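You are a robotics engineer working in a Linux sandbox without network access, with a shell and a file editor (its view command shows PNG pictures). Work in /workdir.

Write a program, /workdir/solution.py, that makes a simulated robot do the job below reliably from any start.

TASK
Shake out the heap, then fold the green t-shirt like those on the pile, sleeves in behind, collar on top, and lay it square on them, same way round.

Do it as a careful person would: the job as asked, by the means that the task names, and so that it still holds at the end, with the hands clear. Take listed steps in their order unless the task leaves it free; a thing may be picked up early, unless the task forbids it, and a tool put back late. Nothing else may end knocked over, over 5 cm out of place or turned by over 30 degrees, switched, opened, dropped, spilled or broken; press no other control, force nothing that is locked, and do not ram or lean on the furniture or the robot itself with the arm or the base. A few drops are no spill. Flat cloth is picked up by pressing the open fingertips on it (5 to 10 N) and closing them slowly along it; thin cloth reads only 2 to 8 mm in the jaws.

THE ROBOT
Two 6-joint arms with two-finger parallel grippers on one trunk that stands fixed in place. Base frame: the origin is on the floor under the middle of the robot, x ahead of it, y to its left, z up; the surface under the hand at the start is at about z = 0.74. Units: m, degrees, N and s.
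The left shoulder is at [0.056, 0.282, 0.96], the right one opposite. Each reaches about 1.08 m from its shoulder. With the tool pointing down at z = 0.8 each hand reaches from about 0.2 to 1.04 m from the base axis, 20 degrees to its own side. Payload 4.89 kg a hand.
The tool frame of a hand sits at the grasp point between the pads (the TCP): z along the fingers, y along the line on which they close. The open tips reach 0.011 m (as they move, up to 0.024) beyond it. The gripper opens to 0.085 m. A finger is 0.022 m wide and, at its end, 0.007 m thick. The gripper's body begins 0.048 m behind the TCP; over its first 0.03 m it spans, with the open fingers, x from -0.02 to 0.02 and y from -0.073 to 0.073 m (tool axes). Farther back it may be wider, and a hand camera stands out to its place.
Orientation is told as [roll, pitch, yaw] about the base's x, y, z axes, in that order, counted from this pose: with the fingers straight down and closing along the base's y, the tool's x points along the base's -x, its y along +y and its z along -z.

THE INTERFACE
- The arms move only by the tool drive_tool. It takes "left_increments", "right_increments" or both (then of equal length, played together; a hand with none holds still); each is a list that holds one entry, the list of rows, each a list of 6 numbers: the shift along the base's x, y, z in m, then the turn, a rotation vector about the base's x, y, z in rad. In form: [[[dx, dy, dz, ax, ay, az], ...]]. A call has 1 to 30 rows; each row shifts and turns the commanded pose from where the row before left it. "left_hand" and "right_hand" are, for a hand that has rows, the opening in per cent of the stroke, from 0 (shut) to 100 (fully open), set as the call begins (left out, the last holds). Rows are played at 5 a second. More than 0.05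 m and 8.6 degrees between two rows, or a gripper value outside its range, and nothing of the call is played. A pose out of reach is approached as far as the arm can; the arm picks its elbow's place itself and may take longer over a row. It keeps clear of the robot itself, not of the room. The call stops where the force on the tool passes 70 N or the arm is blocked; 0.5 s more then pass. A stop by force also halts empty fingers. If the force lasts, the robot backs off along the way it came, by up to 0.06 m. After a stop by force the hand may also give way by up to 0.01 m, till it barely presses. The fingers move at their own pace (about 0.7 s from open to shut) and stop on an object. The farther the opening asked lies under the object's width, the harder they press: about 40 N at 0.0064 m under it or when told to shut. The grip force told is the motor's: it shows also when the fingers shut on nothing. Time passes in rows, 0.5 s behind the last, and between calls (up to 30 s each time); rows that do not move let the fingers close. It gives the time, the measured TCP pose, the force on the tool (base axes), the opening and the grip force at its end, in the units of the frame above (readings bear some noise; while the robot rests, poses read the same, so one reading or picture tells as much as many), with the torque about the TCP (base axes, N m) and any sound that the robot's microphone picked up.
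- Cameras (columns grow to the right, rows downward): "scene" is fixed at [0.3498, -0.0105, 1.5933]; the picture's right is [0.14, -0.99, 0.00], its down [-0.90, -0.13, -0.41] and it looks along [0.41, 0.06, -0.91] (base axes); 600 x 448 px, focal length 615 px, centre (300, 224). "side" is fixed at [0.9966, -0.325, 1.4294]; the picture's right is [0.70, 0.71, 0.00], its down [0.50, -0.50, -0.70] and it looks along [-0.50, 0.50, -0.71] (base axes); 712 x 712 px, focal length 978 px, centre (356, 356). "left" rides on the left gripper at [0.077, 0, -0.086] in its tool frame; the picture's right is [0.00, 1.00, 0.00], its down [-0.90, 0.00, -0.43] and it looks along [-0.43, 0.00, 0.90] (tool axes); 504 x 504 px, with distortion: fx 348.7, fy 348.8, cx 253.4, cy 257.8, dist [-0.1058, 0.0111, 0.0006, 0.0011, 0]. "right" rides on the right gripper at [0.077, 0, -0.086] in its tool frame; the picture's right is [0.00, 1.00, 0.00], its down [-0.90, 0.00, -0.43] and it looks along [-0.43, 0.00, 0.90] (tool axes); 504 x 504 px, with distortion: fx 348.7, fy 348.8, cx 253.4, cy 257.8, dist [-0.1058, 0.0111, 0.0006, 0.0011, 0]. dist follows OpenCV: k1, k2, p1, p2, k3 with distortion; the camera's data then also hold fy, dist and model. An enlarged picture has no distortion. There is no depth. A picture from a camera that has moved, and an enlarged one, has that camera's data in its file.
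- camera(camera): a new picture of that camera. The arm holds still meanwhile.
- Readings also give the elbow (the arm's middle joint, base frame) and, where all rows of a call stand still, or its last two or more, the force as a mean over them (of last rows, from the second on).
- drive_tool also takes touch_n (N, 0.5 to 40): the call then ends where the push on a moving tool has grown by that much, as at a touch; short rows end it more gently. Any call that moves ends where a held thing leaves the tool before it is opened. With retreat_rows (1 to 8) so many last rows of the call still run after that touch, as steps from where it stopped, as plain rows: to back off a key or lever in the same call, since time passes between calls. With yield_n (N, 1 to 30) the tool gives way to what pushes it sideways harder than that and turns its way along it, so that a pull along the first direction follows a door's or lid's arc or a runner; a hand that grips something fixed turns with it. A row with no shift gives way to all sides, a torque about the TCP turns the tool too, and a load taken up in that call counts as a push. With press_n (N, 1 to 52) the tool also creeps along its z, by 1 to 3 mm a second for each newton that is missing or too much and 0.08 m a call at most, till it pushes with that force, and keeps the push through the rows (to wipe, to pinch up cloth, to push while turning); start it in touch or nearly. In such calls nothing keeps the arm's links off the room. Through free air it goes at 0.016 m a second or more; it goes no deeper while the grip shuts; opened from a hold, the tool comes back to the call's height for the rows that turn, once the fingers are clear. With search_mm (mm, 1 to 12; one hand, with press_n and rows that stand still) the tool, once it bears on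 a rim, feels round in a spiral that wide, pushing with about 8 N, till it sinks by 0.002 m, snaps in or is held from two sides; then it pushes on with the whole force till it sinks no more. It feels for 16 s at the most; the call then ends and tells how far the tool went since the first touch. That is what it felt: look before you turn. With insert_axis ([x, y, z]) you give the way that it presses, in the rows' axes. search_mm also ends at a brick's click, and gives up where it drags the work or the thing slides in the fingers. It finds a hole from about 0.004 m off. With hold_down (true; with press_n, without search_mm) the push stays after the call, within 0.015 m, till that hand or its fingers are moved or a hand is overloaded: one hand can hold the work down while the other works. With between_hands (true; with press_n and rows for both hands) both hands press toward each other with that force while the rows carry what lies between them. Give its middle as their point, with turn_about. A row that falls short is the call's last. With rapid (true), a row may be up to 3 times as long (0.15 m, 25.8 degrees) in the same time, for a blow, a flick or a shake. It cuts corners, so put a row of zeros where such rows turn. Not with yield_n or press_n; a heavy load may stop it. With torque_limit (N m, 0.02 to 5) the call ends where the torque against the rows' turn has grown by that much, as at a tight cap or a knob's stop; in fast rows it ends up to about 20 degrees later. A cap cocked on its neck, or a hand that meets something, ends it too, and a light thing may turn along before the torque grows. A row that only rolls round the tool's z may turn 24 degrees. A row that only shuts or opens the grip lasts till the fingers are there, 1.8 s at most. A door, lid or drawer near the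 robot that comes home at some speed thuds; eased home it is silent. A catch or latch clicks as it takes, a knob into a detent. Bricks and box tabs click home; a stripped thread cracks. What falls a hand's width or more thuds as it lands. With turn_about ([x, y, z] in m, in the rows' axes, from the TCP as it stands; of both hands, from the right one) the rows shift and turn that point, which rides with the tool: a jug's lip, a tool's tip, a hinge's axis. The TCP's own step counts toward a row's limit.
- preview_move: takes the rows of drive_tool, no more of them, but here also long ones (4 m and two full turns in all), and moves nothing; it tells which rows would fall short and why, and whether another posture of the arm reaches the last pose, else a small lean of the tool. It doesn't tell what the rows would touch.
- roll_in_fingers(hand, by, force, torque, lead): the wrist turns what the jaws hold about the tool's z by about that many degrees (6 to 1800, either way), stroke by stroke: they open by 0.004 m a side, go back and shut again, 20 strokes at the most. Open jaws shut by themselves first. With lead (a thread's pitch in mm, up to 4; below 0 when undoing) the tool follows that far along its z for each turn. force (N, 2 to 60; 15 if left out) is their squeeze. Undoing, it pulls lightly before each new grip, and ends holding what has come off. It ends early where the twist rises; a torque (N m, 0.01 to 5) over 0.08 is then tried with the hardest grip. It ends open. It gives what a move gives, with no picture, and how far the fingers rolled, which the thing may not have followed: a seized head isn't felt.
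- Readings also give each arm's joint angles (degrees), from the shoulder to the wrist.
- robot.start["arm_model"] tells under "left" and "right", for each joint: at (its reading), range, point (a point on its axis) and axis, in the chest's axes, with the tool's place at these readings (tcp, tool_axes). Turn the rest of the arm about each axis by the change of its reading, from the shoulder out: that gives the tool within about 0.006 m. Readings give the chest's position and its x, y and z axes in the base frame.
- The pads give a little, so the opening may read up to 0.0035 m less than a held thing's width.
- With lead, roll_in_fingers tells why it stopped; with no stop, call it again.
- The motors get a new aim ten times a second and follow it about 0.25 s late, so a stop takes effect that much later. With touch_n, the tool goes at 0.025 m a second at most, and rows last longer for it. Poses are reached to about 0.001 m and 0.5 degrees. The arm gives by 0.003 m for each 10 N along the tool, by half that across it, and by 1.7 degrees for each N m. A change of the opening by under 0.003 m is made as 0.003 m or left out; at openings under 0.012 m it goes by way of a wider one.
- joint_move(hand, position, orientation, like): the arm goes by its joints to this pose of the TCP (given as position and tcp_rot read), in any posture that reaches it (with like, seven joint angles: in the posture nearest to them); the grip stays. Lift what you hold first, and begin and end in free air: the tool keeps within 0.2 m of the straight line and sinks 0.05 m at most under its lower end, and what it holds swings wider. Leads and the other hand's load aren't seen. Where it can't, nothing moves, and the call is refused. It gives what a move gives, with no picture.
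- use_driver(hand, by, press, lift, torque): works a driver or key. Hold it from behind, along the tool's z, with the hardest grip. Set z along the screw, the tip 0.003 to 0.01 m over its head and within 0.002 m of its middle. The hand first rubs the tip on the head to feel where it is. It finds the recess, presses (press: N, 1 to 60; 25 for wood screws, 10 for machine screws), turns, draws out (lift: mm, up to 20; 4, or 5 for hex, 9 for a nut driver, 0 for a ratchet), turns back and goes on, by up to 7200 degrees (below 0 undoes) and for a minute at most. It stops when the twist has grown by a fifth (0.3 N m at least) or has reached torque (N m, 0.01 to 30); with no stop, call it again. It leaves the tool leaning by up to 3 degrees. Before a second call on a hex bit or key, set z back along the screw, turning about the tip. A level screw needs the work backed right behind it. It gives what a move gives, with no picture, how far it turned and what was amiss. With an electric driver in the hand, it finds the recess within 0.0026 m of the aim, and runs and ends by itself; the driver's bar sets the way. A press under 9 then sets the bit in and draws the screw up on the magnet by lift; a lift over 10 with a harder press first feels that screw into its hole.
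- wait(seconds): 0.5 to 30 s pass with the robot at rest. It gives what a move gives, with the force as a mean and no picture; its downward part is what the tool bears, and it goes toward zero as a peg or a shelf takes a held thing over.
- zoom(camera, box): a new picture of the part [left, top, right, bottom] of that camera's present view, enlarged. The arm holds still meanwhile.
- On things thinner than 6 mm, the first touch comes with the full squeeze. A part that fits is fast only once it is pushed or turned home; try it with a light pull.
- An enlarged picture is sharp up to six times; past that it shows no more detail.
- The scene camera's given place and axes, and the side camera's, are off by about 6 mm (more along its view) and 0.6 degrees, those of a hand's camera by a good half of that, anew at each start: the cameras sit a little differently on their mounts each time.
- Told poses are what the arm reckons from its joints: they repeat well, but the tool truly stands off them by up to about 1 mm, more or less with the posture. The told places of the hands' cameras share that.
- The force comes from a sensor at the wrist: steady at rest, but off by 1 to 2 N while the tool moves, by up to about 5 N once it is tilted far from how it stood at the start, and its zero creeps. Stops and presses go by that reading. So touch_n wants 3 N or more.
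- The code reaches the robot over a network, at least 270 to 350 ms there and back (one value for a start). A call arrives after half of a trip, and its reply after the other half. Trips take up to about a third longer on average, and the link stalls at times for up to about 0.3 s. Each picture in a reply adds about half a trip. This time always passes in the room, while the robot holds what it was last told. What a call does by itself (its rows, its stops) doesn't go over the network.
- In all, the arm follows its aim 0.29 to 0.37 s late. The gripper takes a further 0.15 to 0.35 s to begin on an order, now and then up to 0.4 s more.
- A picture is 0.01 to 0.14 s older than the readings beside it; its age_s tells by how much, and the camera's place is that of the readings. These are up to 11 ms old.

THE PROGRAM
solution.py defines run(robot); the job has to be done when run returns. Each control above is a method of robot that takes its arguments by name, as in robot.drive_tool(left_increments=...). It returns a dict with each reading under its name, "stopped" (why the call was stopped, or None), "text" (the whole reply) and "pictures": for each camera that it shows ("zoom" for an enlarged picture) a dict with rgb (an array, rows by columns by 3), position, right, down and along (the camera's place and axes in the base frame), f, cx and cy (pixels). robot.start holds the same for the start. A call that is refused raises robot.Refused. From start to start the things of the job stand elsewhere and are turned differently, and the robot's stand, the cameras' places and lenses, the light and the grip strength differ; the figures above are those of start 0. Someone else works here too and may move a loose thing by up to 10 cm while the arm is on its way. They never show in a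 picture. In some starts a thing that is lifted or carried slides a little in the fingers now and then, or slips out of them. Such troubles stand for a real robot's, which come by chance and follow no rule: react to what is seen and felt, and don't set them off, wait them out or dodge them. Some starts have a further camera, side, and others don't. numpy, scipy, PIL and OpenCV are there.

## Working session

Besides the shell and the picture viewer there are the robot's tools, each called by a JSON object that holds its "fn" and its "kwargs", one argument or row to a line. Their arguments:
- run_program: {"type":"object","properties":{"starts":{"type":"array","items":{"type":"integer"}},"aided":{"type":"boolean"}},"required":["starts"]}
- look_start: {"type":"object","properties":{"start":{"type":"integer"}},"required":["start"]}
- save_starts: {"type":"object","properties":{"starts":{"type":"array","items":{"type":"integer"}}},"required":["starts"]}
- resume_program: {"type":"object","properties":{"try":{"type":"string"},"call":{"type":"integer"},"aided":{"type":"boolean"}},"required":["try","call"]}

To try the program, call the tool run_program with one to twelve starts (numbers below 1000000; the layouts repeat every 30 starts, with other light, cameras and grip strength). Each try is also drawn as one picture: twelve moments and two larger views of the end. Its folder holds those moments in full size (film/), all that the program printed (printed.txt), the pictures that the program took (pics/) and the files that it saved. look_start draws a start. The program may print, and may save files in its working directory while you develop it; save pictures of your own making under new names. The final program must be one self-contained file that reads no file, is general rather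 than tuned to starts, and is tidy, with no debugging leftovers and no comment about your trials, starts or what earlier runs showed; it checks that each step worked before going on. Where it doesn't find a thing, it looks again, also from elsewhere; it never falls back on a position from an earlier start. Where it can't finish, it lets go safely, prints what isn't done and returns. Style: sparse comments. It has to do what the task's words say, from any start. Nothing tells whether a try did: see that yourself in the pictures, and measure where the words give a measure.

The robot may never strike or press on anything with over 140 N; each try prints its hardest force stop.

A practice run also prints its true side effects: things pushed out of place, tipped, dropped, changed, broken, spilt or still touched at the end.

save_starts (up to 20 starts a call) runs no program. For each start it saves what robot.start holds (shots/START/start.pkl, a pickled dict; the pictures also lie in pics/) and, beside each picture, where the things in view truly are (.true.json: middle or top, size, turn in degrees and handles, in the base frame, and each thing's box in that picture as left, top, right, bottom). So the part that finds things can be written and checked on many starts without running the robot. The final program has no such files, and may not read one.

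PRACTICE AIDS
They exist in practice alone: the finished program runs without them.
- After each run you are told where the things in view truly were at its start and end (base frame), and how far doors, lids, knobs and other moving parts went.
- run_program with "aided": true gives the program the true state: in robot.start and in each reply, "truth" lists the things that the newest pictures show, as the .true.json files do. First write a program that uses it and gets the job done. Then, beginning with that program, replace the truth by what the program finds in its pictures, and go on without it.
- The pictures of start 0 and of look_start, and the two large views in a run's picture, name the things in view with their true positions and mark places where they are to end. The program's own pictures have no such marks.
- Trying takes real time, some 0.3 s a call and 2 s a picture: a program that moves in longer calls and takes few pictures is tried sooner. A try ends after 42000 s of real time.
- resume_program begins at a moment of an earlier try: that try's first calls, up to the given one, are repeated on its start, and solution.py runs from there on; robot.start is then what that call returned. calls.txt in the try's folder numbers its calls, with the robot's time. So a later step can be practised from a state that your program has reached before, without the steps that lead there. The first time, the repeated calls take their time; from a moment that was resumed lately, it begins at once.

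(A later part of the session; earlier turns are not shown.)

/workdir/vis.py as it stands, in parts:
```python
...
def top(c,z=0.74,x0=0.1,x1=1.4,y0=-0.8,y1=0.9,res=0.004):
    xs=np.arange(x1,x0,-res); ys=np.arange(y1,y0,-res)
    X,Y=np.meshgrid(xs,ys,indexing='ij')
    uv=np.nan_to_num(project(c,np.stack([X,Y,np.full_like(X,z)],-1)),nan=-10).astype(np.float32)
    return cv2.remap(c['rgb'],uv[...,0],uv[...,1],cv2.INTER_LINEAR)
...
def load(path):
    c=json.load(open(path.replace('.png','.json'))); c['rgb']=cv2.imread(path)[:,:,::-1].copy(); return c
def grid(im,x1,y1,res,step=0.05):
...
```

{"fn": "run_program", "kwargs": {
  "starts": [4,7,9,12,14,15,25,27,29,0,10,2],
  "aided": true
}}

```text
start 4: the program ran to its end; ended at 32 s after 18 calls; force stops 0; side effects: none; picture: runs/005_start4/film.png
truly, at the start (base frame, m): green t-shirt middle [0.697, 0.061, 0.772], its own corners (two of the hem, then the upper outer ends) [[0.776, 0.065, 0.741], [0.704, 0.056, 0.741], [0.648, 0.159, 0.741], [0.752, -0.016, 0.741]], the middle of its top edge [0.613, 0.083, 0.745], 20% lying open; folded blue t-shirt middle [0.655, -0.331, 0.779], turned -86.0 degrees; folded yellow t-shirt middle [0.667, -0.324, 0.758], turned -89.0 degrees; linen board middle [0.66, -0.326, 0.744], turned -87.0 degrees
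truly, at the end (base frame, m): green t-shirt middle [0.57, 0.246, 0.747], its own corners (two of the hem, then the upper outer ends) [[0.77, 0.111, 0.742], [0.745, 0.422, 0.745], [0.5, 0.467, 0.741], [0.493, 0.005, 0.741]], the middle of its top edge [0.567, 0.23, 0.742], 70% lying open; folded blue t-shirt middle [0.655, -0.331, 0.779], turned -86.0 degrees; folded yellow t-shirt middle [0.667, -0.324, 0.758], turned -89.0 degrees; linen board middle [0.66, -0.326, 0.744], turned -87.0 degrees

start 7: the program ran to its end; ended at 36 s after 19 calls; force stops 0; side effects: none; picture: runs/005_start7/film.png
truly, at the start (base frame, m): green t-shirt middle [0.697, 0.061, 0.772], its own corners (two of the hem, then the upper outer ends) [[0.776, 0.065, 0.741], [0.704, 0.056, 0.741], [0.648, 0.159, 0.741], [0.752, -0.016, 0.741]], the middle of its top edge [0.613, 0.083, 0.745], 20% lying open; folded blue t-shirt middle [0.596, -0.333, 0.779], turned -85.0 degrees; folded yellow t-shirt middle [0.608, -0.326, 0.758], turned -88.0 degrees; linen board middle [0.601, -0.328, 0.744], turned -87.0 degrees
truly, at the end (base frame, m): green t-shirt middle [0.582, 0.219, 0.748], its own corners (two of the hem, then the upper outer ends) [[0.786, 0.098, 0.742], [0.737, 0.404, 0.747], [0.497, 0.431, 0.748], [0.507, 0.036, 0.76]], the middle of its top edge [0.605, 0.21, 0.742], 64% lying open; folded blue t-shirt middle [0.596, -0.333, 0.779], turned -85.0 degrees; folded yellow t-shirt middle [0.608, -0.326, 0.758], turned -88.0 degrees; linen board middle [0.601, -0.328, 0.744], turned -87.0 degrees

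start 9: the program ran to its end; ended at 35 s after 20 calls; force stops 0; side effects: none; picture: runs/005_start9/film.png
truly, at the start (base frame, m): green t-shirt middle [0.697, 0.061, 0.772], its own corners (two of the hem, then the upper outer ends) [[0.776, 0.065, 0.741], [0.704, 0.056, 0.741], [0.648, 0.159, 0.741], [0.752, -0.016, 0.741]], the middle of its top edge [0.613, 0.083, 0.745], 20% lying open; folded blue t-shirt middle [0.615, -0.289, 0.779], turned -76.0 degrees; folded yellow t-shirt middle [0.625, -0.277, 0.758], turned -78.0 degrees; linen board middle [0.619, -0.284, 0.744], turned -77.0 degrees
truly, at the end (base frame, m): green t-shirt middle [0.574, 0.23, 0.747], its own corners (two of the hem, then the upper outer ends) [[0.774, 0.082, 0.742], [0.766, 0.396, 0.75], [0.491, 0.46, 0.748], [0.494, 0.0, 0.741]], the middle of its top edge [0.549, 0.226, 0.742], 72% lying open; folded blue t-shirt middle [0.615, -0.289, 0.779], turned -76.0 degrees; folded yellow t-shirt middle [0.625, -0.277, 0.758], turned -78.0 degrees; linen board middle [0.619, -0.284, 0.744], turned -77.0 degrees

start 12: the program ran to its end; ended at 36 s after 19 calls; force stops 0; side effects: none; picture: runs/005_start12/film.png
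truly, at the start (base frame, m): green t-shirt middle [0.697, 0.061, 0.772], its own corners (two of the hem, then the upper outer ends) [[0.776, 0.065, 0.741], [0.704, 0.056, 0.741], [0.648, 0.159, 0.741], [0.752, -0.016, 0.741]], the middle of its top edge [0.613, 0.083, 0.745], 20% lying open; folded blue t-shirt middle [0.679, -0.333, 0.779], turned -90.0 degrees; folded yellow t-shirt middle [0.689, -0.33, 0.758], turned -93.0 degrees; linen board middle [0.684, -0.328, 0.744], turned -92.0 degrees
truly, at the end (base frame, m): green t-shirt middle [0.59, 0.199, 0.747], its own corners (two of the hem, then the upper outer ends) [[0.799, 0.062, 0.742], [0.766, 0.376, 0.75], [0.501, 0.422, 0.748], [0.507, 0.013, 0.749]], the middle of its top edge [0.592, 0.201, 0.742], 70% lying open; folded blue t-shirt middle [0.679, -0.333, 0.779], turned -90.0 degrees; folded yellow t-shirt middle [0.689, -0.33, 0.758], turned -93.0 degrees; linen board middle [0.684, -0.328, 0.744], turned -92.0 degrees

start 14: the program ran to its end; ended at 34 s after 20 calls; force stops 0; side effects: none; picture: runs/005_start14/film.png
truly, at the start (base frame, m): green t-shirt middle [0.697, 0.061, 0.772], its own corners (two of the hem, then the upper outer ends) [[0.776, 0.066, 0.741], [0.704, 0.057, 0.741], [0.648, 0.159, 0.741], [0.752, -0.016, 0.741]], the middle of its top edge [0.613, 0.083, 0.745], 20% lying open; folded blue t-shirt middle [0.62, -0.33, 0.779], turned -104.0 degrees; folded yellow t-shirt middle [0.63, -0.33, 0.758], turned -107.0 degrees; linen board middle [0.626, -0.327, 0.744], turned -105.0 degrees
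truly, at the end (base frame, m): green t-shirt middle [0.564, 0.241, 0.746], its own corners (two of the hem, then the upper outer ends) [[0.768, 0.098, 0.743], [0.754, 0.413, 0.749], [0.488, 0.464, 0.748], [0.493, 0.005, 0.741]], the middle of its top edge [0.549, 0.229, 0.742], 73% lying open; folded blue t-shirt middle [0.62, -0.33, 0.779], turned -104.0 degrees; folded yellow t-shirt middle [0.63, -0.33, 0.758], turned -107.0 degrees; linen board middle [0.626, -0.327, 0.744], turned -105.0 degrees

start 15: the program ran to its end; ended at 34 s after 19 calls; force stops 0; side effects: none; picture: runs/005_start15/film.png
truly, at the start (base frame, m): green t-shirt middle [0.697, 0.061, 0.772], its own corners (two of the hem, then the upper outer ends) [[0.776, 0.066, 0.741], [0.704, 0.057, 0.741], [0.648, 0.159, 0.741], [0.752, -0.016, 0.741]], the middle of its top edge [0.613, 0.083, 0.745], 20% lying open; folded blue t-shirt middle [0.665, -0.332, 0.779], turned -94.0 degrees; folded yellow t-shirt middle [0.675, -0.332, 0.758], turned -96.0 degrees; linen board middle [0.671, -0.328, 0.744], turned -95.0 degrees
truly, at the end (base frame, m): green t-shirt middle [0.807, 0.268, 0.748], its own corners (two of the hem, then the upper outer ends) [[0.619, 0.105, 0.75], [0.615, 0.425, 0.746], [0.857, 0.467, 0.76], [0.896, 0.055, 0.749]], the middle of its top edge [0.823, 0.277, 0.746], 68% lying open; folded blue t-shirt middle [0.665, -0.332, 0.779], turned -94.0 degrees; folded yellow t-shirt middle [0.675, -0.332, 0.758], turned -96.0 degrees; linen board middle [0.671, -0.328, 0.744], turned -95.0 degrees

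start 25: the program ran to its end; ended at 34 s after 20 calls; force stops 0; side effects: none; picture: runs/005_start25/film.png
truly, at the start (base frame, m): green t-shirt middle [0.697, 0.061, 0.772], its own corners (two of the hem, then the upper outer ends) [[0.776, 0.065, 0.741], [0.704, 0.056, 0.741], [0.648, 0.159, 0.741], [0.752, -0.016, 0.741]], the middle of its top edge [0.613, 0.083, 0.745], 20% lying open; folded blue t-shirt middle [0.649, -0.332, 0.779], turned -79.0 degrees; folded yellow t-shirt middle [0.66, -0.319, 0.758], turned -81.0 degrees; linen board middle [0.653, -0.326, 0.744], turned -80.0 degrees
truly, at the end (base frame, m): green t-shirt middle [0.574, 0.256, 0.747], its own corners (two of the hem, then the upper outer ends) [[0.774, 0.122, 0.743], [0.739, 0.433, 0.749], [0.493, 0.465, 0.748], [0.494, 0.018, 0.745]], the middle of its top edge [0.581, 0.238, 0.742], 68% lying open; folded blue t-shirt middle [0.649, -0.332, 0.779], turned -79.0 degrees; folded yellow t-shirt middle [0.66, -0.319, 0.758], turned -81.0 degrees; linen board middle [0.653, -0.326, 0.744], turned -80.0 degrees

start 27: the program ran to its end; ended at 35 s after 19 calls; force stops 0; side effects: none; picture: runs/005_start27/film.png
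truly, at the start (base frame, m): green t-shirt middle [0.697, 0.061, 0.772], its own corners (two of the hem, then the upper outer ends) [[0.776, 0.065, 0.741], [0.704, 0.056, 0.741], [0.648, 0.159, 0.741], [0.752, -0.016, 0.741]], the middle of its top edge [0.613, 0.083, 0.745], 20% lying open; folded blue t-shirt middle [0.665, -0.335, 0.779], turned -89.0 degrees; folded yellow t-shirt middle [0.675, -0.331, 0.758], turned -91.0 degrees; linen board middle [0.67, -0.33, 0.744], turned -90.0 degrees
truly, at the end (base frame, m): green t-shirt middle [0.58, 0.215, 0.747], its own corners (two of the hem, then the upper outer ends) [[0.79, 0.083, 0.742], [0.754, 0.394, 0.749], [0.489, 0.435, 0.741], [0.5, 0.027, 0.761]], the middle of its top edge [0.586, 0.215, 0.742], 69% lying open; folded blue t-shirt middle [0.665, -0.335, 0.779], turned -89.0 degrees; folded yellow t-shirt middle [0.675, -0.331, 0.758], turned -91.0 degrees; linen board middle [0.67, -0.33, 0.744], turned -90.0 degrees

start 29: the program ran to its end; ended at 34 s after 19 calls; force stops 0; side effects: none; picture: runs/005_start29/film.png
truly, at the start (base frame, m): green t-shirt middle [0.697, 0.061, 0.772], its own corners (two of the hem, then the upper outer ends) [[0.776, 0.065, 0.741], [0.704, 0.056, 0.741], [0.648, 0.159, 0.741], [0.752, -0.016, 0.741]], the middle of its top edge [0.613, 0.083, 0.745], 20% lying open; folded blue t-shirt middle [0.665, -0.335, 0.779], turned -89.0 degrees; folded yellow t-shirt middle [0.675, -0.331, 0.758], turned -91.0 degrees; linen board middle [0.67, -0.33, 0.744], turned -90.0 degrees
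truly, at the end (base frame, m): green t-shirt middle [0.794, 0.235, 0.747], its own corners (two of the hem, then the upper outer ends) [[0.583, 0.104, 0.751], [0.621, 0.419, 0.747], [0.864, 0.439, 0.752], [0.865, 0.01, 0.741]], the middle of its top edge [0.817, 0.237, 0.746], 69% lying open; folded blue t-shirt middle [0.665, -0.335, 0.779], turned -89.0 degrees; folded yellow t-shirt middle [0.675, -0.331, 0.758], turned -91.0 degrees; linen board middle [0.67, -0.33, 0.744], turned -90.0 degrees

start 0: the program ran to its end; ended at 33 s after 19 calls; force stops 0; side effects: none; picture: runs/005_start0/film.png
truly, at the start (base frame, m): green t-shirt middle [0.703, 0.079, 0.772], its own corners (two of the hem, then the upper outer ends) [[0.624, 0.075, 0.741], [0.696, 0.084, 0.741], [0.752, -0.019, 0.741], [0.648, 0.156, 0.741]], the middle of its top edge [0.787, 0.057, 0.745], 21% lying open; folded blue t-shirt middle [0.612, -0.264, 0.779], turned -78.0 degrees; folded yellow t-shirt middle [0.622, -0.252, 0.758], turned -81.0 degrees; linen board middle [0.616, -0.259, 0.744], turned -79.0 degrees
truly, at the end (base frame, m): green t-shirt middle [0.561, 0.229, 0.748], its own corners (two of the hem, then the upper outer ends) [[0.764, 0.37, 0.753], [0.738, 0.061, 0.742], [0.494, 0.027, 0.759], [0.497, 0.45, 0.741]], the middle of its top edge [0.545, 0.221, 0.746], 66% lying open; folded blue t-shirt middle [0.612, -0.264, 0.779], turned -78.0 degrees; folded yellow t-shirt middle [0.622, -0.252, 0.758], turned -81.0 degrees; linen board middle [0.616, -0.259, 0.744], turned -79.0 degrees

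start 10: the program ran to its end; ended at 38 s after 19 calls; force stops 0; side effects: none; picture: runs/005_start10/film.png
truly, at the start (base frame, m): green t-shirt middle [0.753, 0.079, 0.772], its own corners (two of the hem, then the upper outer ends) [[0.674, 0.075, 0.741], [0.746, 0.084, 0.741], [0.802, -0.019, 0.741], [0.698, 0.156, 0.741]], the middle of its top edge [0.837, 0.057, 0.745], 21% lying open; folded blue t-shirt middle [0.715, -0.335, 0.779], turned -89.0 degrees; folded yellow t-shirt middle [0.725, -0.331, 0.758], turned -91.0 degrees; linen board middle [0.72, -0.33, 0.744], turned -90.0 degrees
truly, at the end (base frame, m): green t-shirt middle [0.842, 0.23, 0.747], its own corners (two of the hem, then the upper outer ends) [[0.65, 0.38, 0.748], [0.655, 0.064, 0.751], [0.924, 0.015, 0.75], [0.918, 0.467, 0.741]], the middle of its top edge [0.843, 0.246, 0.742], 70% lying open; folded blue t-shirt middle [0.715, -0.335, 0.779], turned -89.0 degrees; folded yellow t-shirt middle [0.725, -0.331, 0.758], turned -91.0 degrees; linen board middle [0.72, -0.33, 0.744], turned -90.0 degrees

start 2: the program ran to its end; ended at 34 s after 20 calls; force stops 0; side effects: none; picture: runs/005_start2/film.png
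truly, at the start (base frame, m): green t-shirt middle [0.703, -0.021, 0.772], its own corners (two of the hem, then the upper outer ends) [[0.624, -0.025, 0.741], [0.696, -0.016, 0.741], [0.752, -0.119, 0.741], [0.648, 0.056, 0.741]], the middle of its top edge [0.787, -0.043, 0.745], 21% lying open; folded blue t-shirt middle [0.618, -0.389, 0.779], turned -72.0 degrees; folded yellow t-shirt middle [0.627, -0.378, 0.758], turned -75.0 degrees; linen board middle [0.621, -0.383, 0.744], turned -73.0 degrees
truly, at the end (base frame, m): green t-shirt middle [0.553, 0.119, 0.748], its own corners (two of the hem, then the upper outer ends) [[0.748, 0.271, 0.751], [0.737, -0.039, 0.743], [0.501, -0.085, 0.758], [0.476, 0.338, 0.748]], the middle of its top edge [0.544, 0.109, 0.746], 67% lying open; folded blue t-shirt middle [0.618, -0.389, 0.779], turned -72.0 degrees; folded yellow t-shirt middle [0.627, -0.378, 0.758], turned -75.0 degrees; linen board middle [0.621, -0.383, 0.744], turned -73.0 degrees
```

```bash
cd /workdir/runs; ls; ls 005_start4; cat 005_start4/log.txt
```

```text
003_start0
004_start0
004_start10
004_start13
004_start27
005_start0
005_start10
005_start12
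005_start14
005_start15
005_start2
005_start25
005_start27
005_start29
005_start4
005_start7
005_start9
c01_lift_scene.pkl
c01_lift_scene.png
c02_lift_side.pkl
c02_lift_side.png
c03_str_scene.pkl
c03_str_scene.png
c04_str_side.pkl
c04_str_side.png
c05_shk_scene.pkl
c05_shk_scene.png
c06_shk_side.pkl
c06_shk_side.png
c07_end_left.pkl
c07_end_left.png
c08_end_scene.pkl
c08_end_scene.png
c09_end_side.pkl
c09_end_side.png
calls.txt
film
film.png
log.txt
pics
printed.txt
solution.py
4 ('gather', 'across', 'none', 'drag')
1 over     t=2.8 r=30 | [0.633, 0.14, 0.763] F[0.2, 0.3, -0.7] op85.3 | [0.752, -0.037, 0.775] F[0.2, -0.1, 0.0] op42.0 
       own [[0.776, 0.065, 0.741], [0.704, 0.056, 0.741], [0.648, 0.159, 0.741], [0.752, -0.016, 0.741]] neck [0.613, 0.083, 0.745] open 0.2 top 0.851
2 press    t=4.5 r=142 | [0.633, 0.139, 0.751] F[-2.1, -0.2, 9.2] op85.6 | [0.752, -0.037, 0.764] F[-1.8, -0.1, 8.7] op42.9 
       own [[0.776, 0.065, 0.741], [0.704, 0.056, 0.741], [0.648, 0.159, 0.741], [0.752, -0.016, 0.74]] neck [0.614, 0.083, 0.742] open 0.2 top 0.85
3 shut     t=8.5 r=479 | [0.634, 0.139, 0.766] F[-0.1, -1.5, 6.2] op6.1 | [0.752, -0.037, 0.766] F[-0.7, 1.6, 8.0] op2.3 
       own [[0.777, 0.063, 0.741], [0.704, 0.058, 0.741], [0.635, 0.138, 0.741], [0.749, -0.032, 0.74]] neck [0.623, 0.096, 0.745] open 0.19 top 0.847
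4 lift     t=12.0 r=836 | [0.679, 0.292, 1.216] F[0.4, -0.1, -0.6] op6.1 | [0.679, -0.07, 1.217] F[0.0, -1.0, -0.4] op2.3 
       own [[0.683, 0.041, 0.88], [0.727, 0.317, 0.953], [0.68, 0.292, 1.191], [0.682, -0.075, 1.179]] neck [0.65, 0.15, 1.087] open 0.21 top 1.225
5 cam scene lift own [[0.693, 0.038, 0.88], [0.723, 0.308, 0.951], [0.68, 0.293, 1.191], [0.682, -0.076, 1.179]] neck [0.65, 0.15, 1.087] open 0.21 top 1.225
6 cam side lift own [[0.695, 0.038, 0.879], [0.726, 0.308, 0.951], [0.68, 0.293, 1.191], [0.682, -0.076, 1.179]] neck [0.651, 0.15, 1.087] open 0.21 top 1.225
7 stretch  t=16.4 r=1142 | [0.679, 0.339, 1.217] F[-0.7, -2.4, -0.7] op6.1 | [0.68, -0.116, 1.216] F[0.1, 2.0, 0.1] op2.3 STOP stopped in row 6 (right hand): the force on the tool changed by as much as 
       own [[0.695, 0.034, 0.924], [0.713, 0.321, 0.97], [0.679, 0.339, 1.192], [0.683, -0.111, 1.178]] neck [0.691, 0.125, 1.123] open 0.16 top 1.225
width 0.4549
8 cam scene str own [[0.694, 0.033, 0.923], [0.716, 0.32, 0.969], [0.679, 0.339, 1.192], [0.683, -0.111, 1.178]] neck [0.688, 0.125, 1.122] open 0.16 top 1.225
9 cam side str own [[0.694, 0.033, 0.923], [0.716, 0.319, 0.969], [0.679, 0.339, 1.192], [0.683, -0.111, 1.178]] neck [0.689, 0.125, 1.122] open 0.16 top 1.225
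10 side     t=19.1 r=1340 | [0.68, 0.453, 1.22] F[-0.1, -1.0, -0.5] op6.1 | [0.68, 0.008, 1.221] F[-1.1, 0.4, -0.5] op2.3 
       own [[0.694, 0.155, 0.92], [0.707, 0.444, 0.97], [0.681, 0.454, 1.195], [0.686, 0.013, 1.183]] neck [0.689, 0.245, 1.119] open 0.15 top 1.228
11 cam scene shk own [[0.697, 0.154, 0.919], [0.717, 0.443, 0.969], [0.681, 0.454, 1.194], [0.686, 0.013, 1.183]] neck [0.69, 0.245, 1.119] open 0.16 top 1.228
12 cam side shk own [[0.697, 0.154, 0.919], [0.712, 0.444, 0.97], [0.681, 0.454, 1.195], [0.686, 0.013, 1.183]] neck [0.69, 0.245, 1.119] open 0.15 top 1.228
13 lay      t=25.7 r=1680 | [0.49, 0.453, 0.775] F[0.1, -1.8, -0.3] op6.1 | [0.489, 0.008, 0.776] F[0.8, 1.7, 0.3] op2.3 
       own [[0.769, 0.112, 0.743], [0.75, 0.423, 0.745], [0.491, 0.454, 0.75], [0.496, 0.003, 0.741]] neck [0.567, 0.235, 0.742] open 0.67 top 0.784
14 open     t=27.6 r=1768 | [0.491, 0.453, 0.775] F[0.2, 0.1, 0.1] op51.6 | [0.49, 0.008, 0.776] F[-0.2, -0.1, -0.3] op51.3 
       own [[0.77, 0.111, 0.742], [0.745, 0.422, 0.745], [0.495, 0.457, 0.746], [0.493, 0.005, 0.741]] neck [0.567, 0.23, 0.742] open 0.69 top 0.784
15 away     t=29.9 r=1827 | [0.701, 0.311, 1.2] F[0.3, -0.5, 0.5] op51.6 | [0.499, -0.35, 1.101] F[-0.2, -1.0, 0.1] op51.3 
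       own [[0.77, 0.111, 0.742], [0.745, 0.422, 0.745], [0.5, 0.467, 0.741], [0.493, 0.005, 0.741]] neck [0.567, 0.23, 0.742] open 0.7 top 0.772
16 cam left end own [[0.77, 0.111, 0.742], [0.745, 0.422, 0.745], [0.5, 0.467, 0.741], [0.493, 0.005, 0.741]] neck [0.567, 0.23, 0.742] open 0.7 top 0.772
17 cam scene end own [[0.77, 0.111, 0.742], [0.745, 0.422, 0.745], [0.5, 0.467, 0.741], [0.493, 0.005, 0.741]] neck [0.567, 0.23, 0.742] open 0.7 top 0.772
18 cam side end own [[0.77, 0.111, 0.742], [0.745, 0.422, 0.745], [0.5, 0.467, 0.741], [0.493, 0.005, 0.741]] neck [0.567, 0.23, 0.742] open 0.7 top 0.772
```

```bash
cd /workdir; cat > sheet.py <<'E'
import sys,glob,cv2,numpy as np
def sheet(files,cols,h=400,out='pics/v.png',labels=None):
    ims=[]
    for i,f in enumerate(files):
        im=cv2.imread(f) if isinstance(f,str) else f
        if im is None: im=np.zeros((h,h,3),np.uint8)
        im=cv2.resize(im,(int(im.shape[1]*h/im.shape[0]),h),interpolation=cv2.INTER_AREA)
        lab=labels[i] if labels else (f.split('_start')[-1].replace('.png','') if isinstance(f,str) else '')
        cv2.putText(im,lab,(5,20),0,0.55,(0,0,255),2); ims.append(im)
    w=max(i.shape[1] for i in ims); ims=[np.pad(i,((0,0),(0,w-i.shape[1]),(0,0))) for i in ims]
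    while len(ims)%cols: ims.append(ims[0]*0)
    cv2.imwrite(out,np.vstack([np.hstack(ims[i:i+cols]) for i in range(0,len(ims),cols)]))
if __name__=='__main__':
    fs=[]
    for a in sys.argv[3:]: fs+=sorted(glob.glob(a))
    sheet(fs,int(sys.argv[1]),int(sys.argv[2]))
E
python3 sheet.py 4 420 'runs/005_*/c07_end_left.png'; grep -h -A0 -E "shut|width" runs/005_*/log.txt | cut -c1-170
```

```text
3 shut     t=6.3 r=337 | [0.649, 0.178, 0.768] F[0.3, -1.6, 6.3] op2.3 | [0.748, -0.021, 0.768] F[0.8, 1.9, 7.5] op2.9 
--
width 0.47200000000000003
--
3 shut     t=10.9 r=798 | [0.698, 0.177, 0.767] F[0.4, -1.7, 6.6] op2.9 | [0.816, 0.001, 0.765] F[0.5, 0.3, 7.3] op6.5 
--
width 0.46109999999999995
--
3 shut     t=9.5 r=499 | [0.653, 0.161, 0.768] F[0.6, -1.1, 7.1] op3.3 | [0.748, -0.027, 0.768] F[-0.2, 0.2, 7.5] op4.4 
--
width 0.4104
--
3 shut     t=7.0 r=368 | [0.642, 0.157, 0.766] F[1.6, -1.0, 7.0] op3.6 | [0.753, -0.037, 0.767] F[0.1, 1.4, 8.2] op2.4 
--
width 0.4653
--
3 shut     t=6.8 r=353 | [0.653, 0.161, 0.768] F[0.7, -1.0, 8.1] op2.9 | [0.76, -0.032, 0.767] F[-1.0, 1.3, 7.7] op2.4 
--
width 0.4775
--
3 shut     t=6.8 r=367 | [0.641, 0.072, 0.767] F[1.2, -0.3, 8.4] op2.5 | [0.748, -0.122, 0.768] F[0.7, 1.6, 7.5] op3.2 
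--
width 0.4777
--
3 shut     t=7.7 r=398 | [0.639, 0.142, 0.763] F[4.2, 7.7, 25.4] op24.8 | [0.76, -0.032, 0.767] F[-1.4, 0.6, 6.4] op2.7 
--
width 0.4587
--
3 shut     t=11.7 r=835 | [0.641, 0.158, 0.766] F[0.8, -0.7, 6.4] op3.2 | [0.748, -0.027, 0.767] F[-0.9, 0.7, 6.8] op6.1 
--
width 0.4024
--
3 shut     t=7.0 r=334 | [0.653, 0.161, 0.767] F[-0.7, -0.9, 8.6] op3.1 | [0.753, -0.037, 0.766] F[0.9, 1.1, 7.7] op2.5 
--
width 0.4719
--
3 shut     t=8.5 r=479 | [0.634, 0.139, 0.766] F[-0.1, -1.5, 6.2] op6.1 | [0.752, -0.037, 0.766] F[-0.7, 1.6, 8.0] op2.3 
--
width 0.4549
--
3 shut     t=9.3 r=523 | [0.635, 0.14, 0.766] F[0.2, -1.6, 7.1] op6.0 | [0.748, -0.028, 0.768] F[-0.4, 1.5, 5.7] op4.8 
--
width 0.38639999999999997
--
3 shut     t=6.7 r=326 | [0.653, 0.161, 0.768] F[0.6, -1.4, 6.9] op2.9 | [0.752, -0.037, 0.767] F[0.6, 1.6, 7.6] op2.9 
--
width 0.47709999999999997
```

View /workdir/pics/v.png

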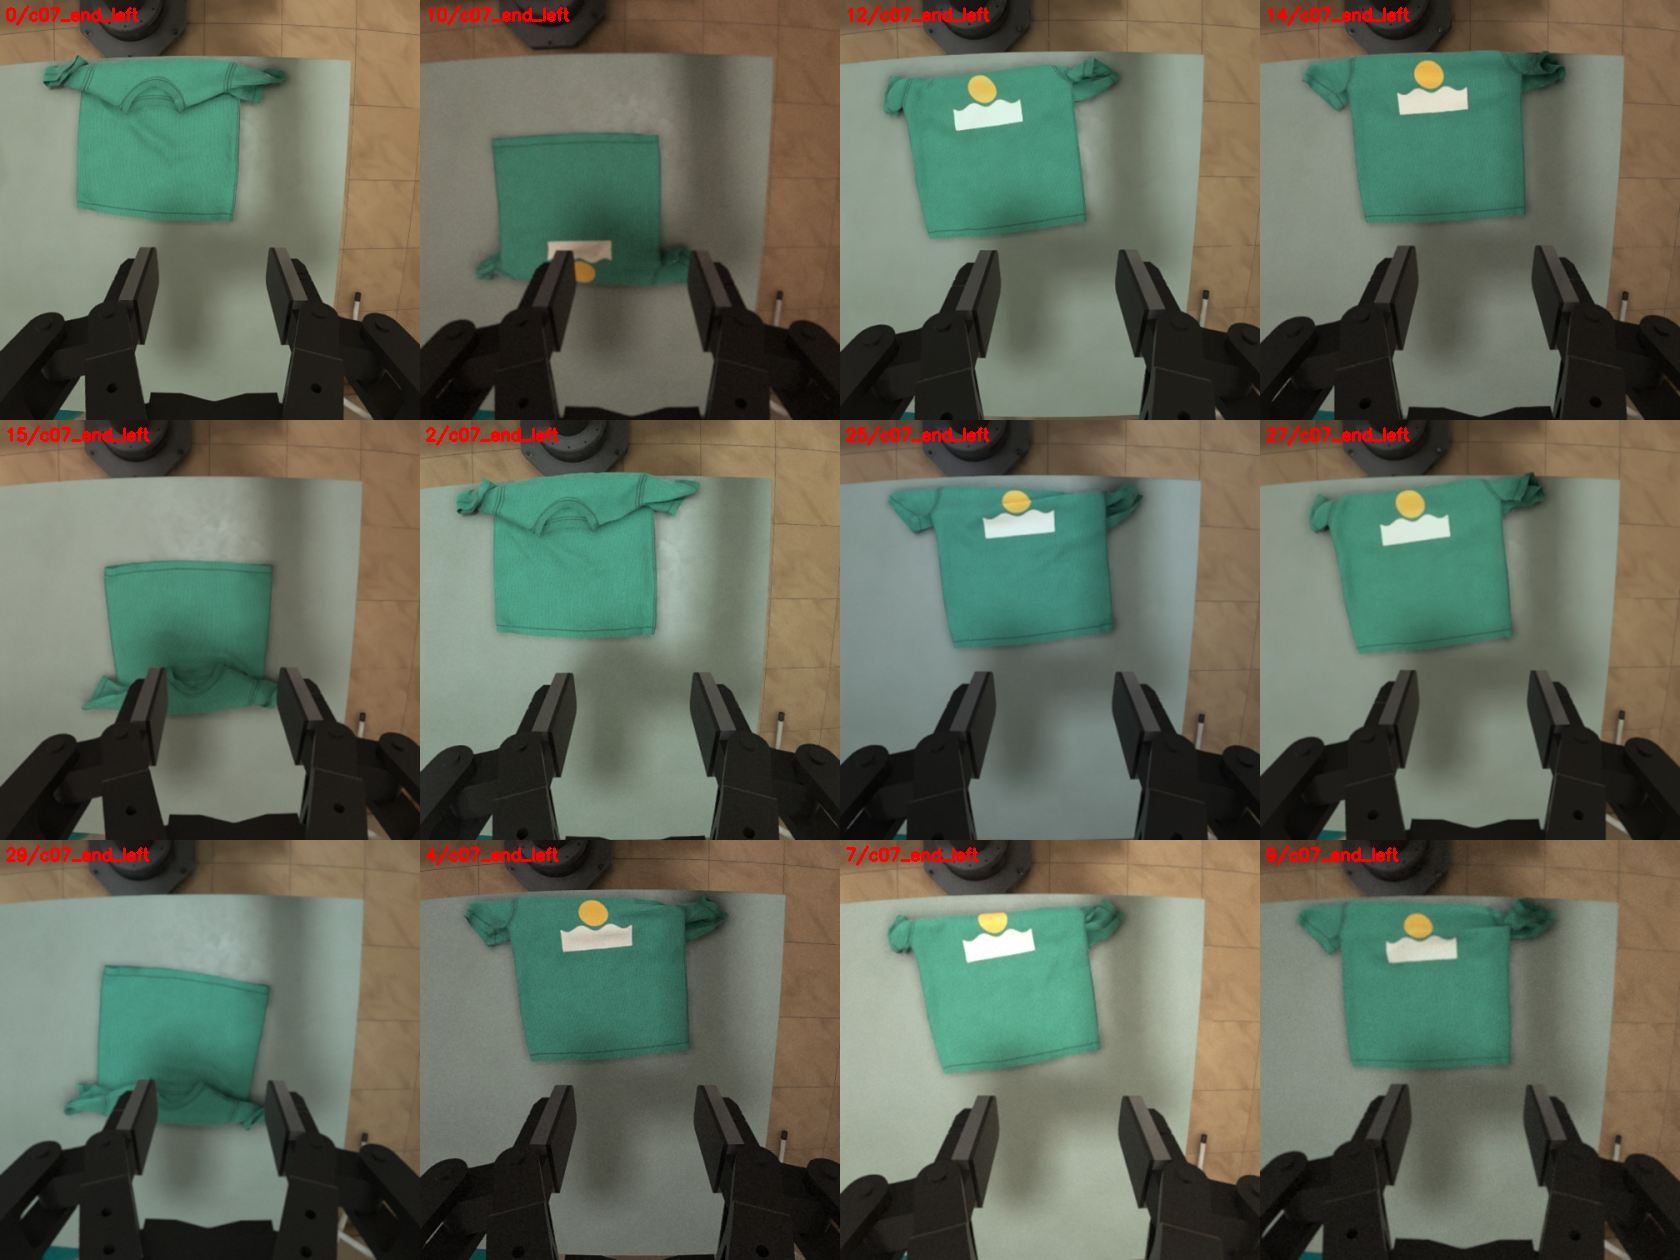

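```bash
cd /workdir; cat >> vis.py <<'E'
import pickle
def loadc(path):
    c=pickle.load(open(path.replace('.png','.pkl'),'rb')); c['rgb']=cv2.imread(path)[:,:,::-1].copy(); return c
E
python3 -c "
from vis import *
o=[]
for n in ['005_start0/c07_end_left','005_start14/c07_end_left']:
    c=loadc('runs/%s.png'%n)
    o.append(grid(top(c,0.745,0.42,0.85,-0.08,0.55,0.0007),0.85,0.55,0.0007))
a=np.hstack(o)
o=[cv2.resize(cv2.imread('runs/%s.png'%n),(600,600)) for n in ['005_start0/c09_end_side','005_start0/c04_str_side','005_start14/c04_str_side']]
b=np.hstack(o)
w=max(a.shape[1],b.shape[1]); f=lambda i:np.pad(i,((0,0),(0,w-i.shape[1]),(0,0)))
cv2.imwrite('pics/v.png',np.vstack([f(a),f(b)]))
"
```

```text
(no output)
```

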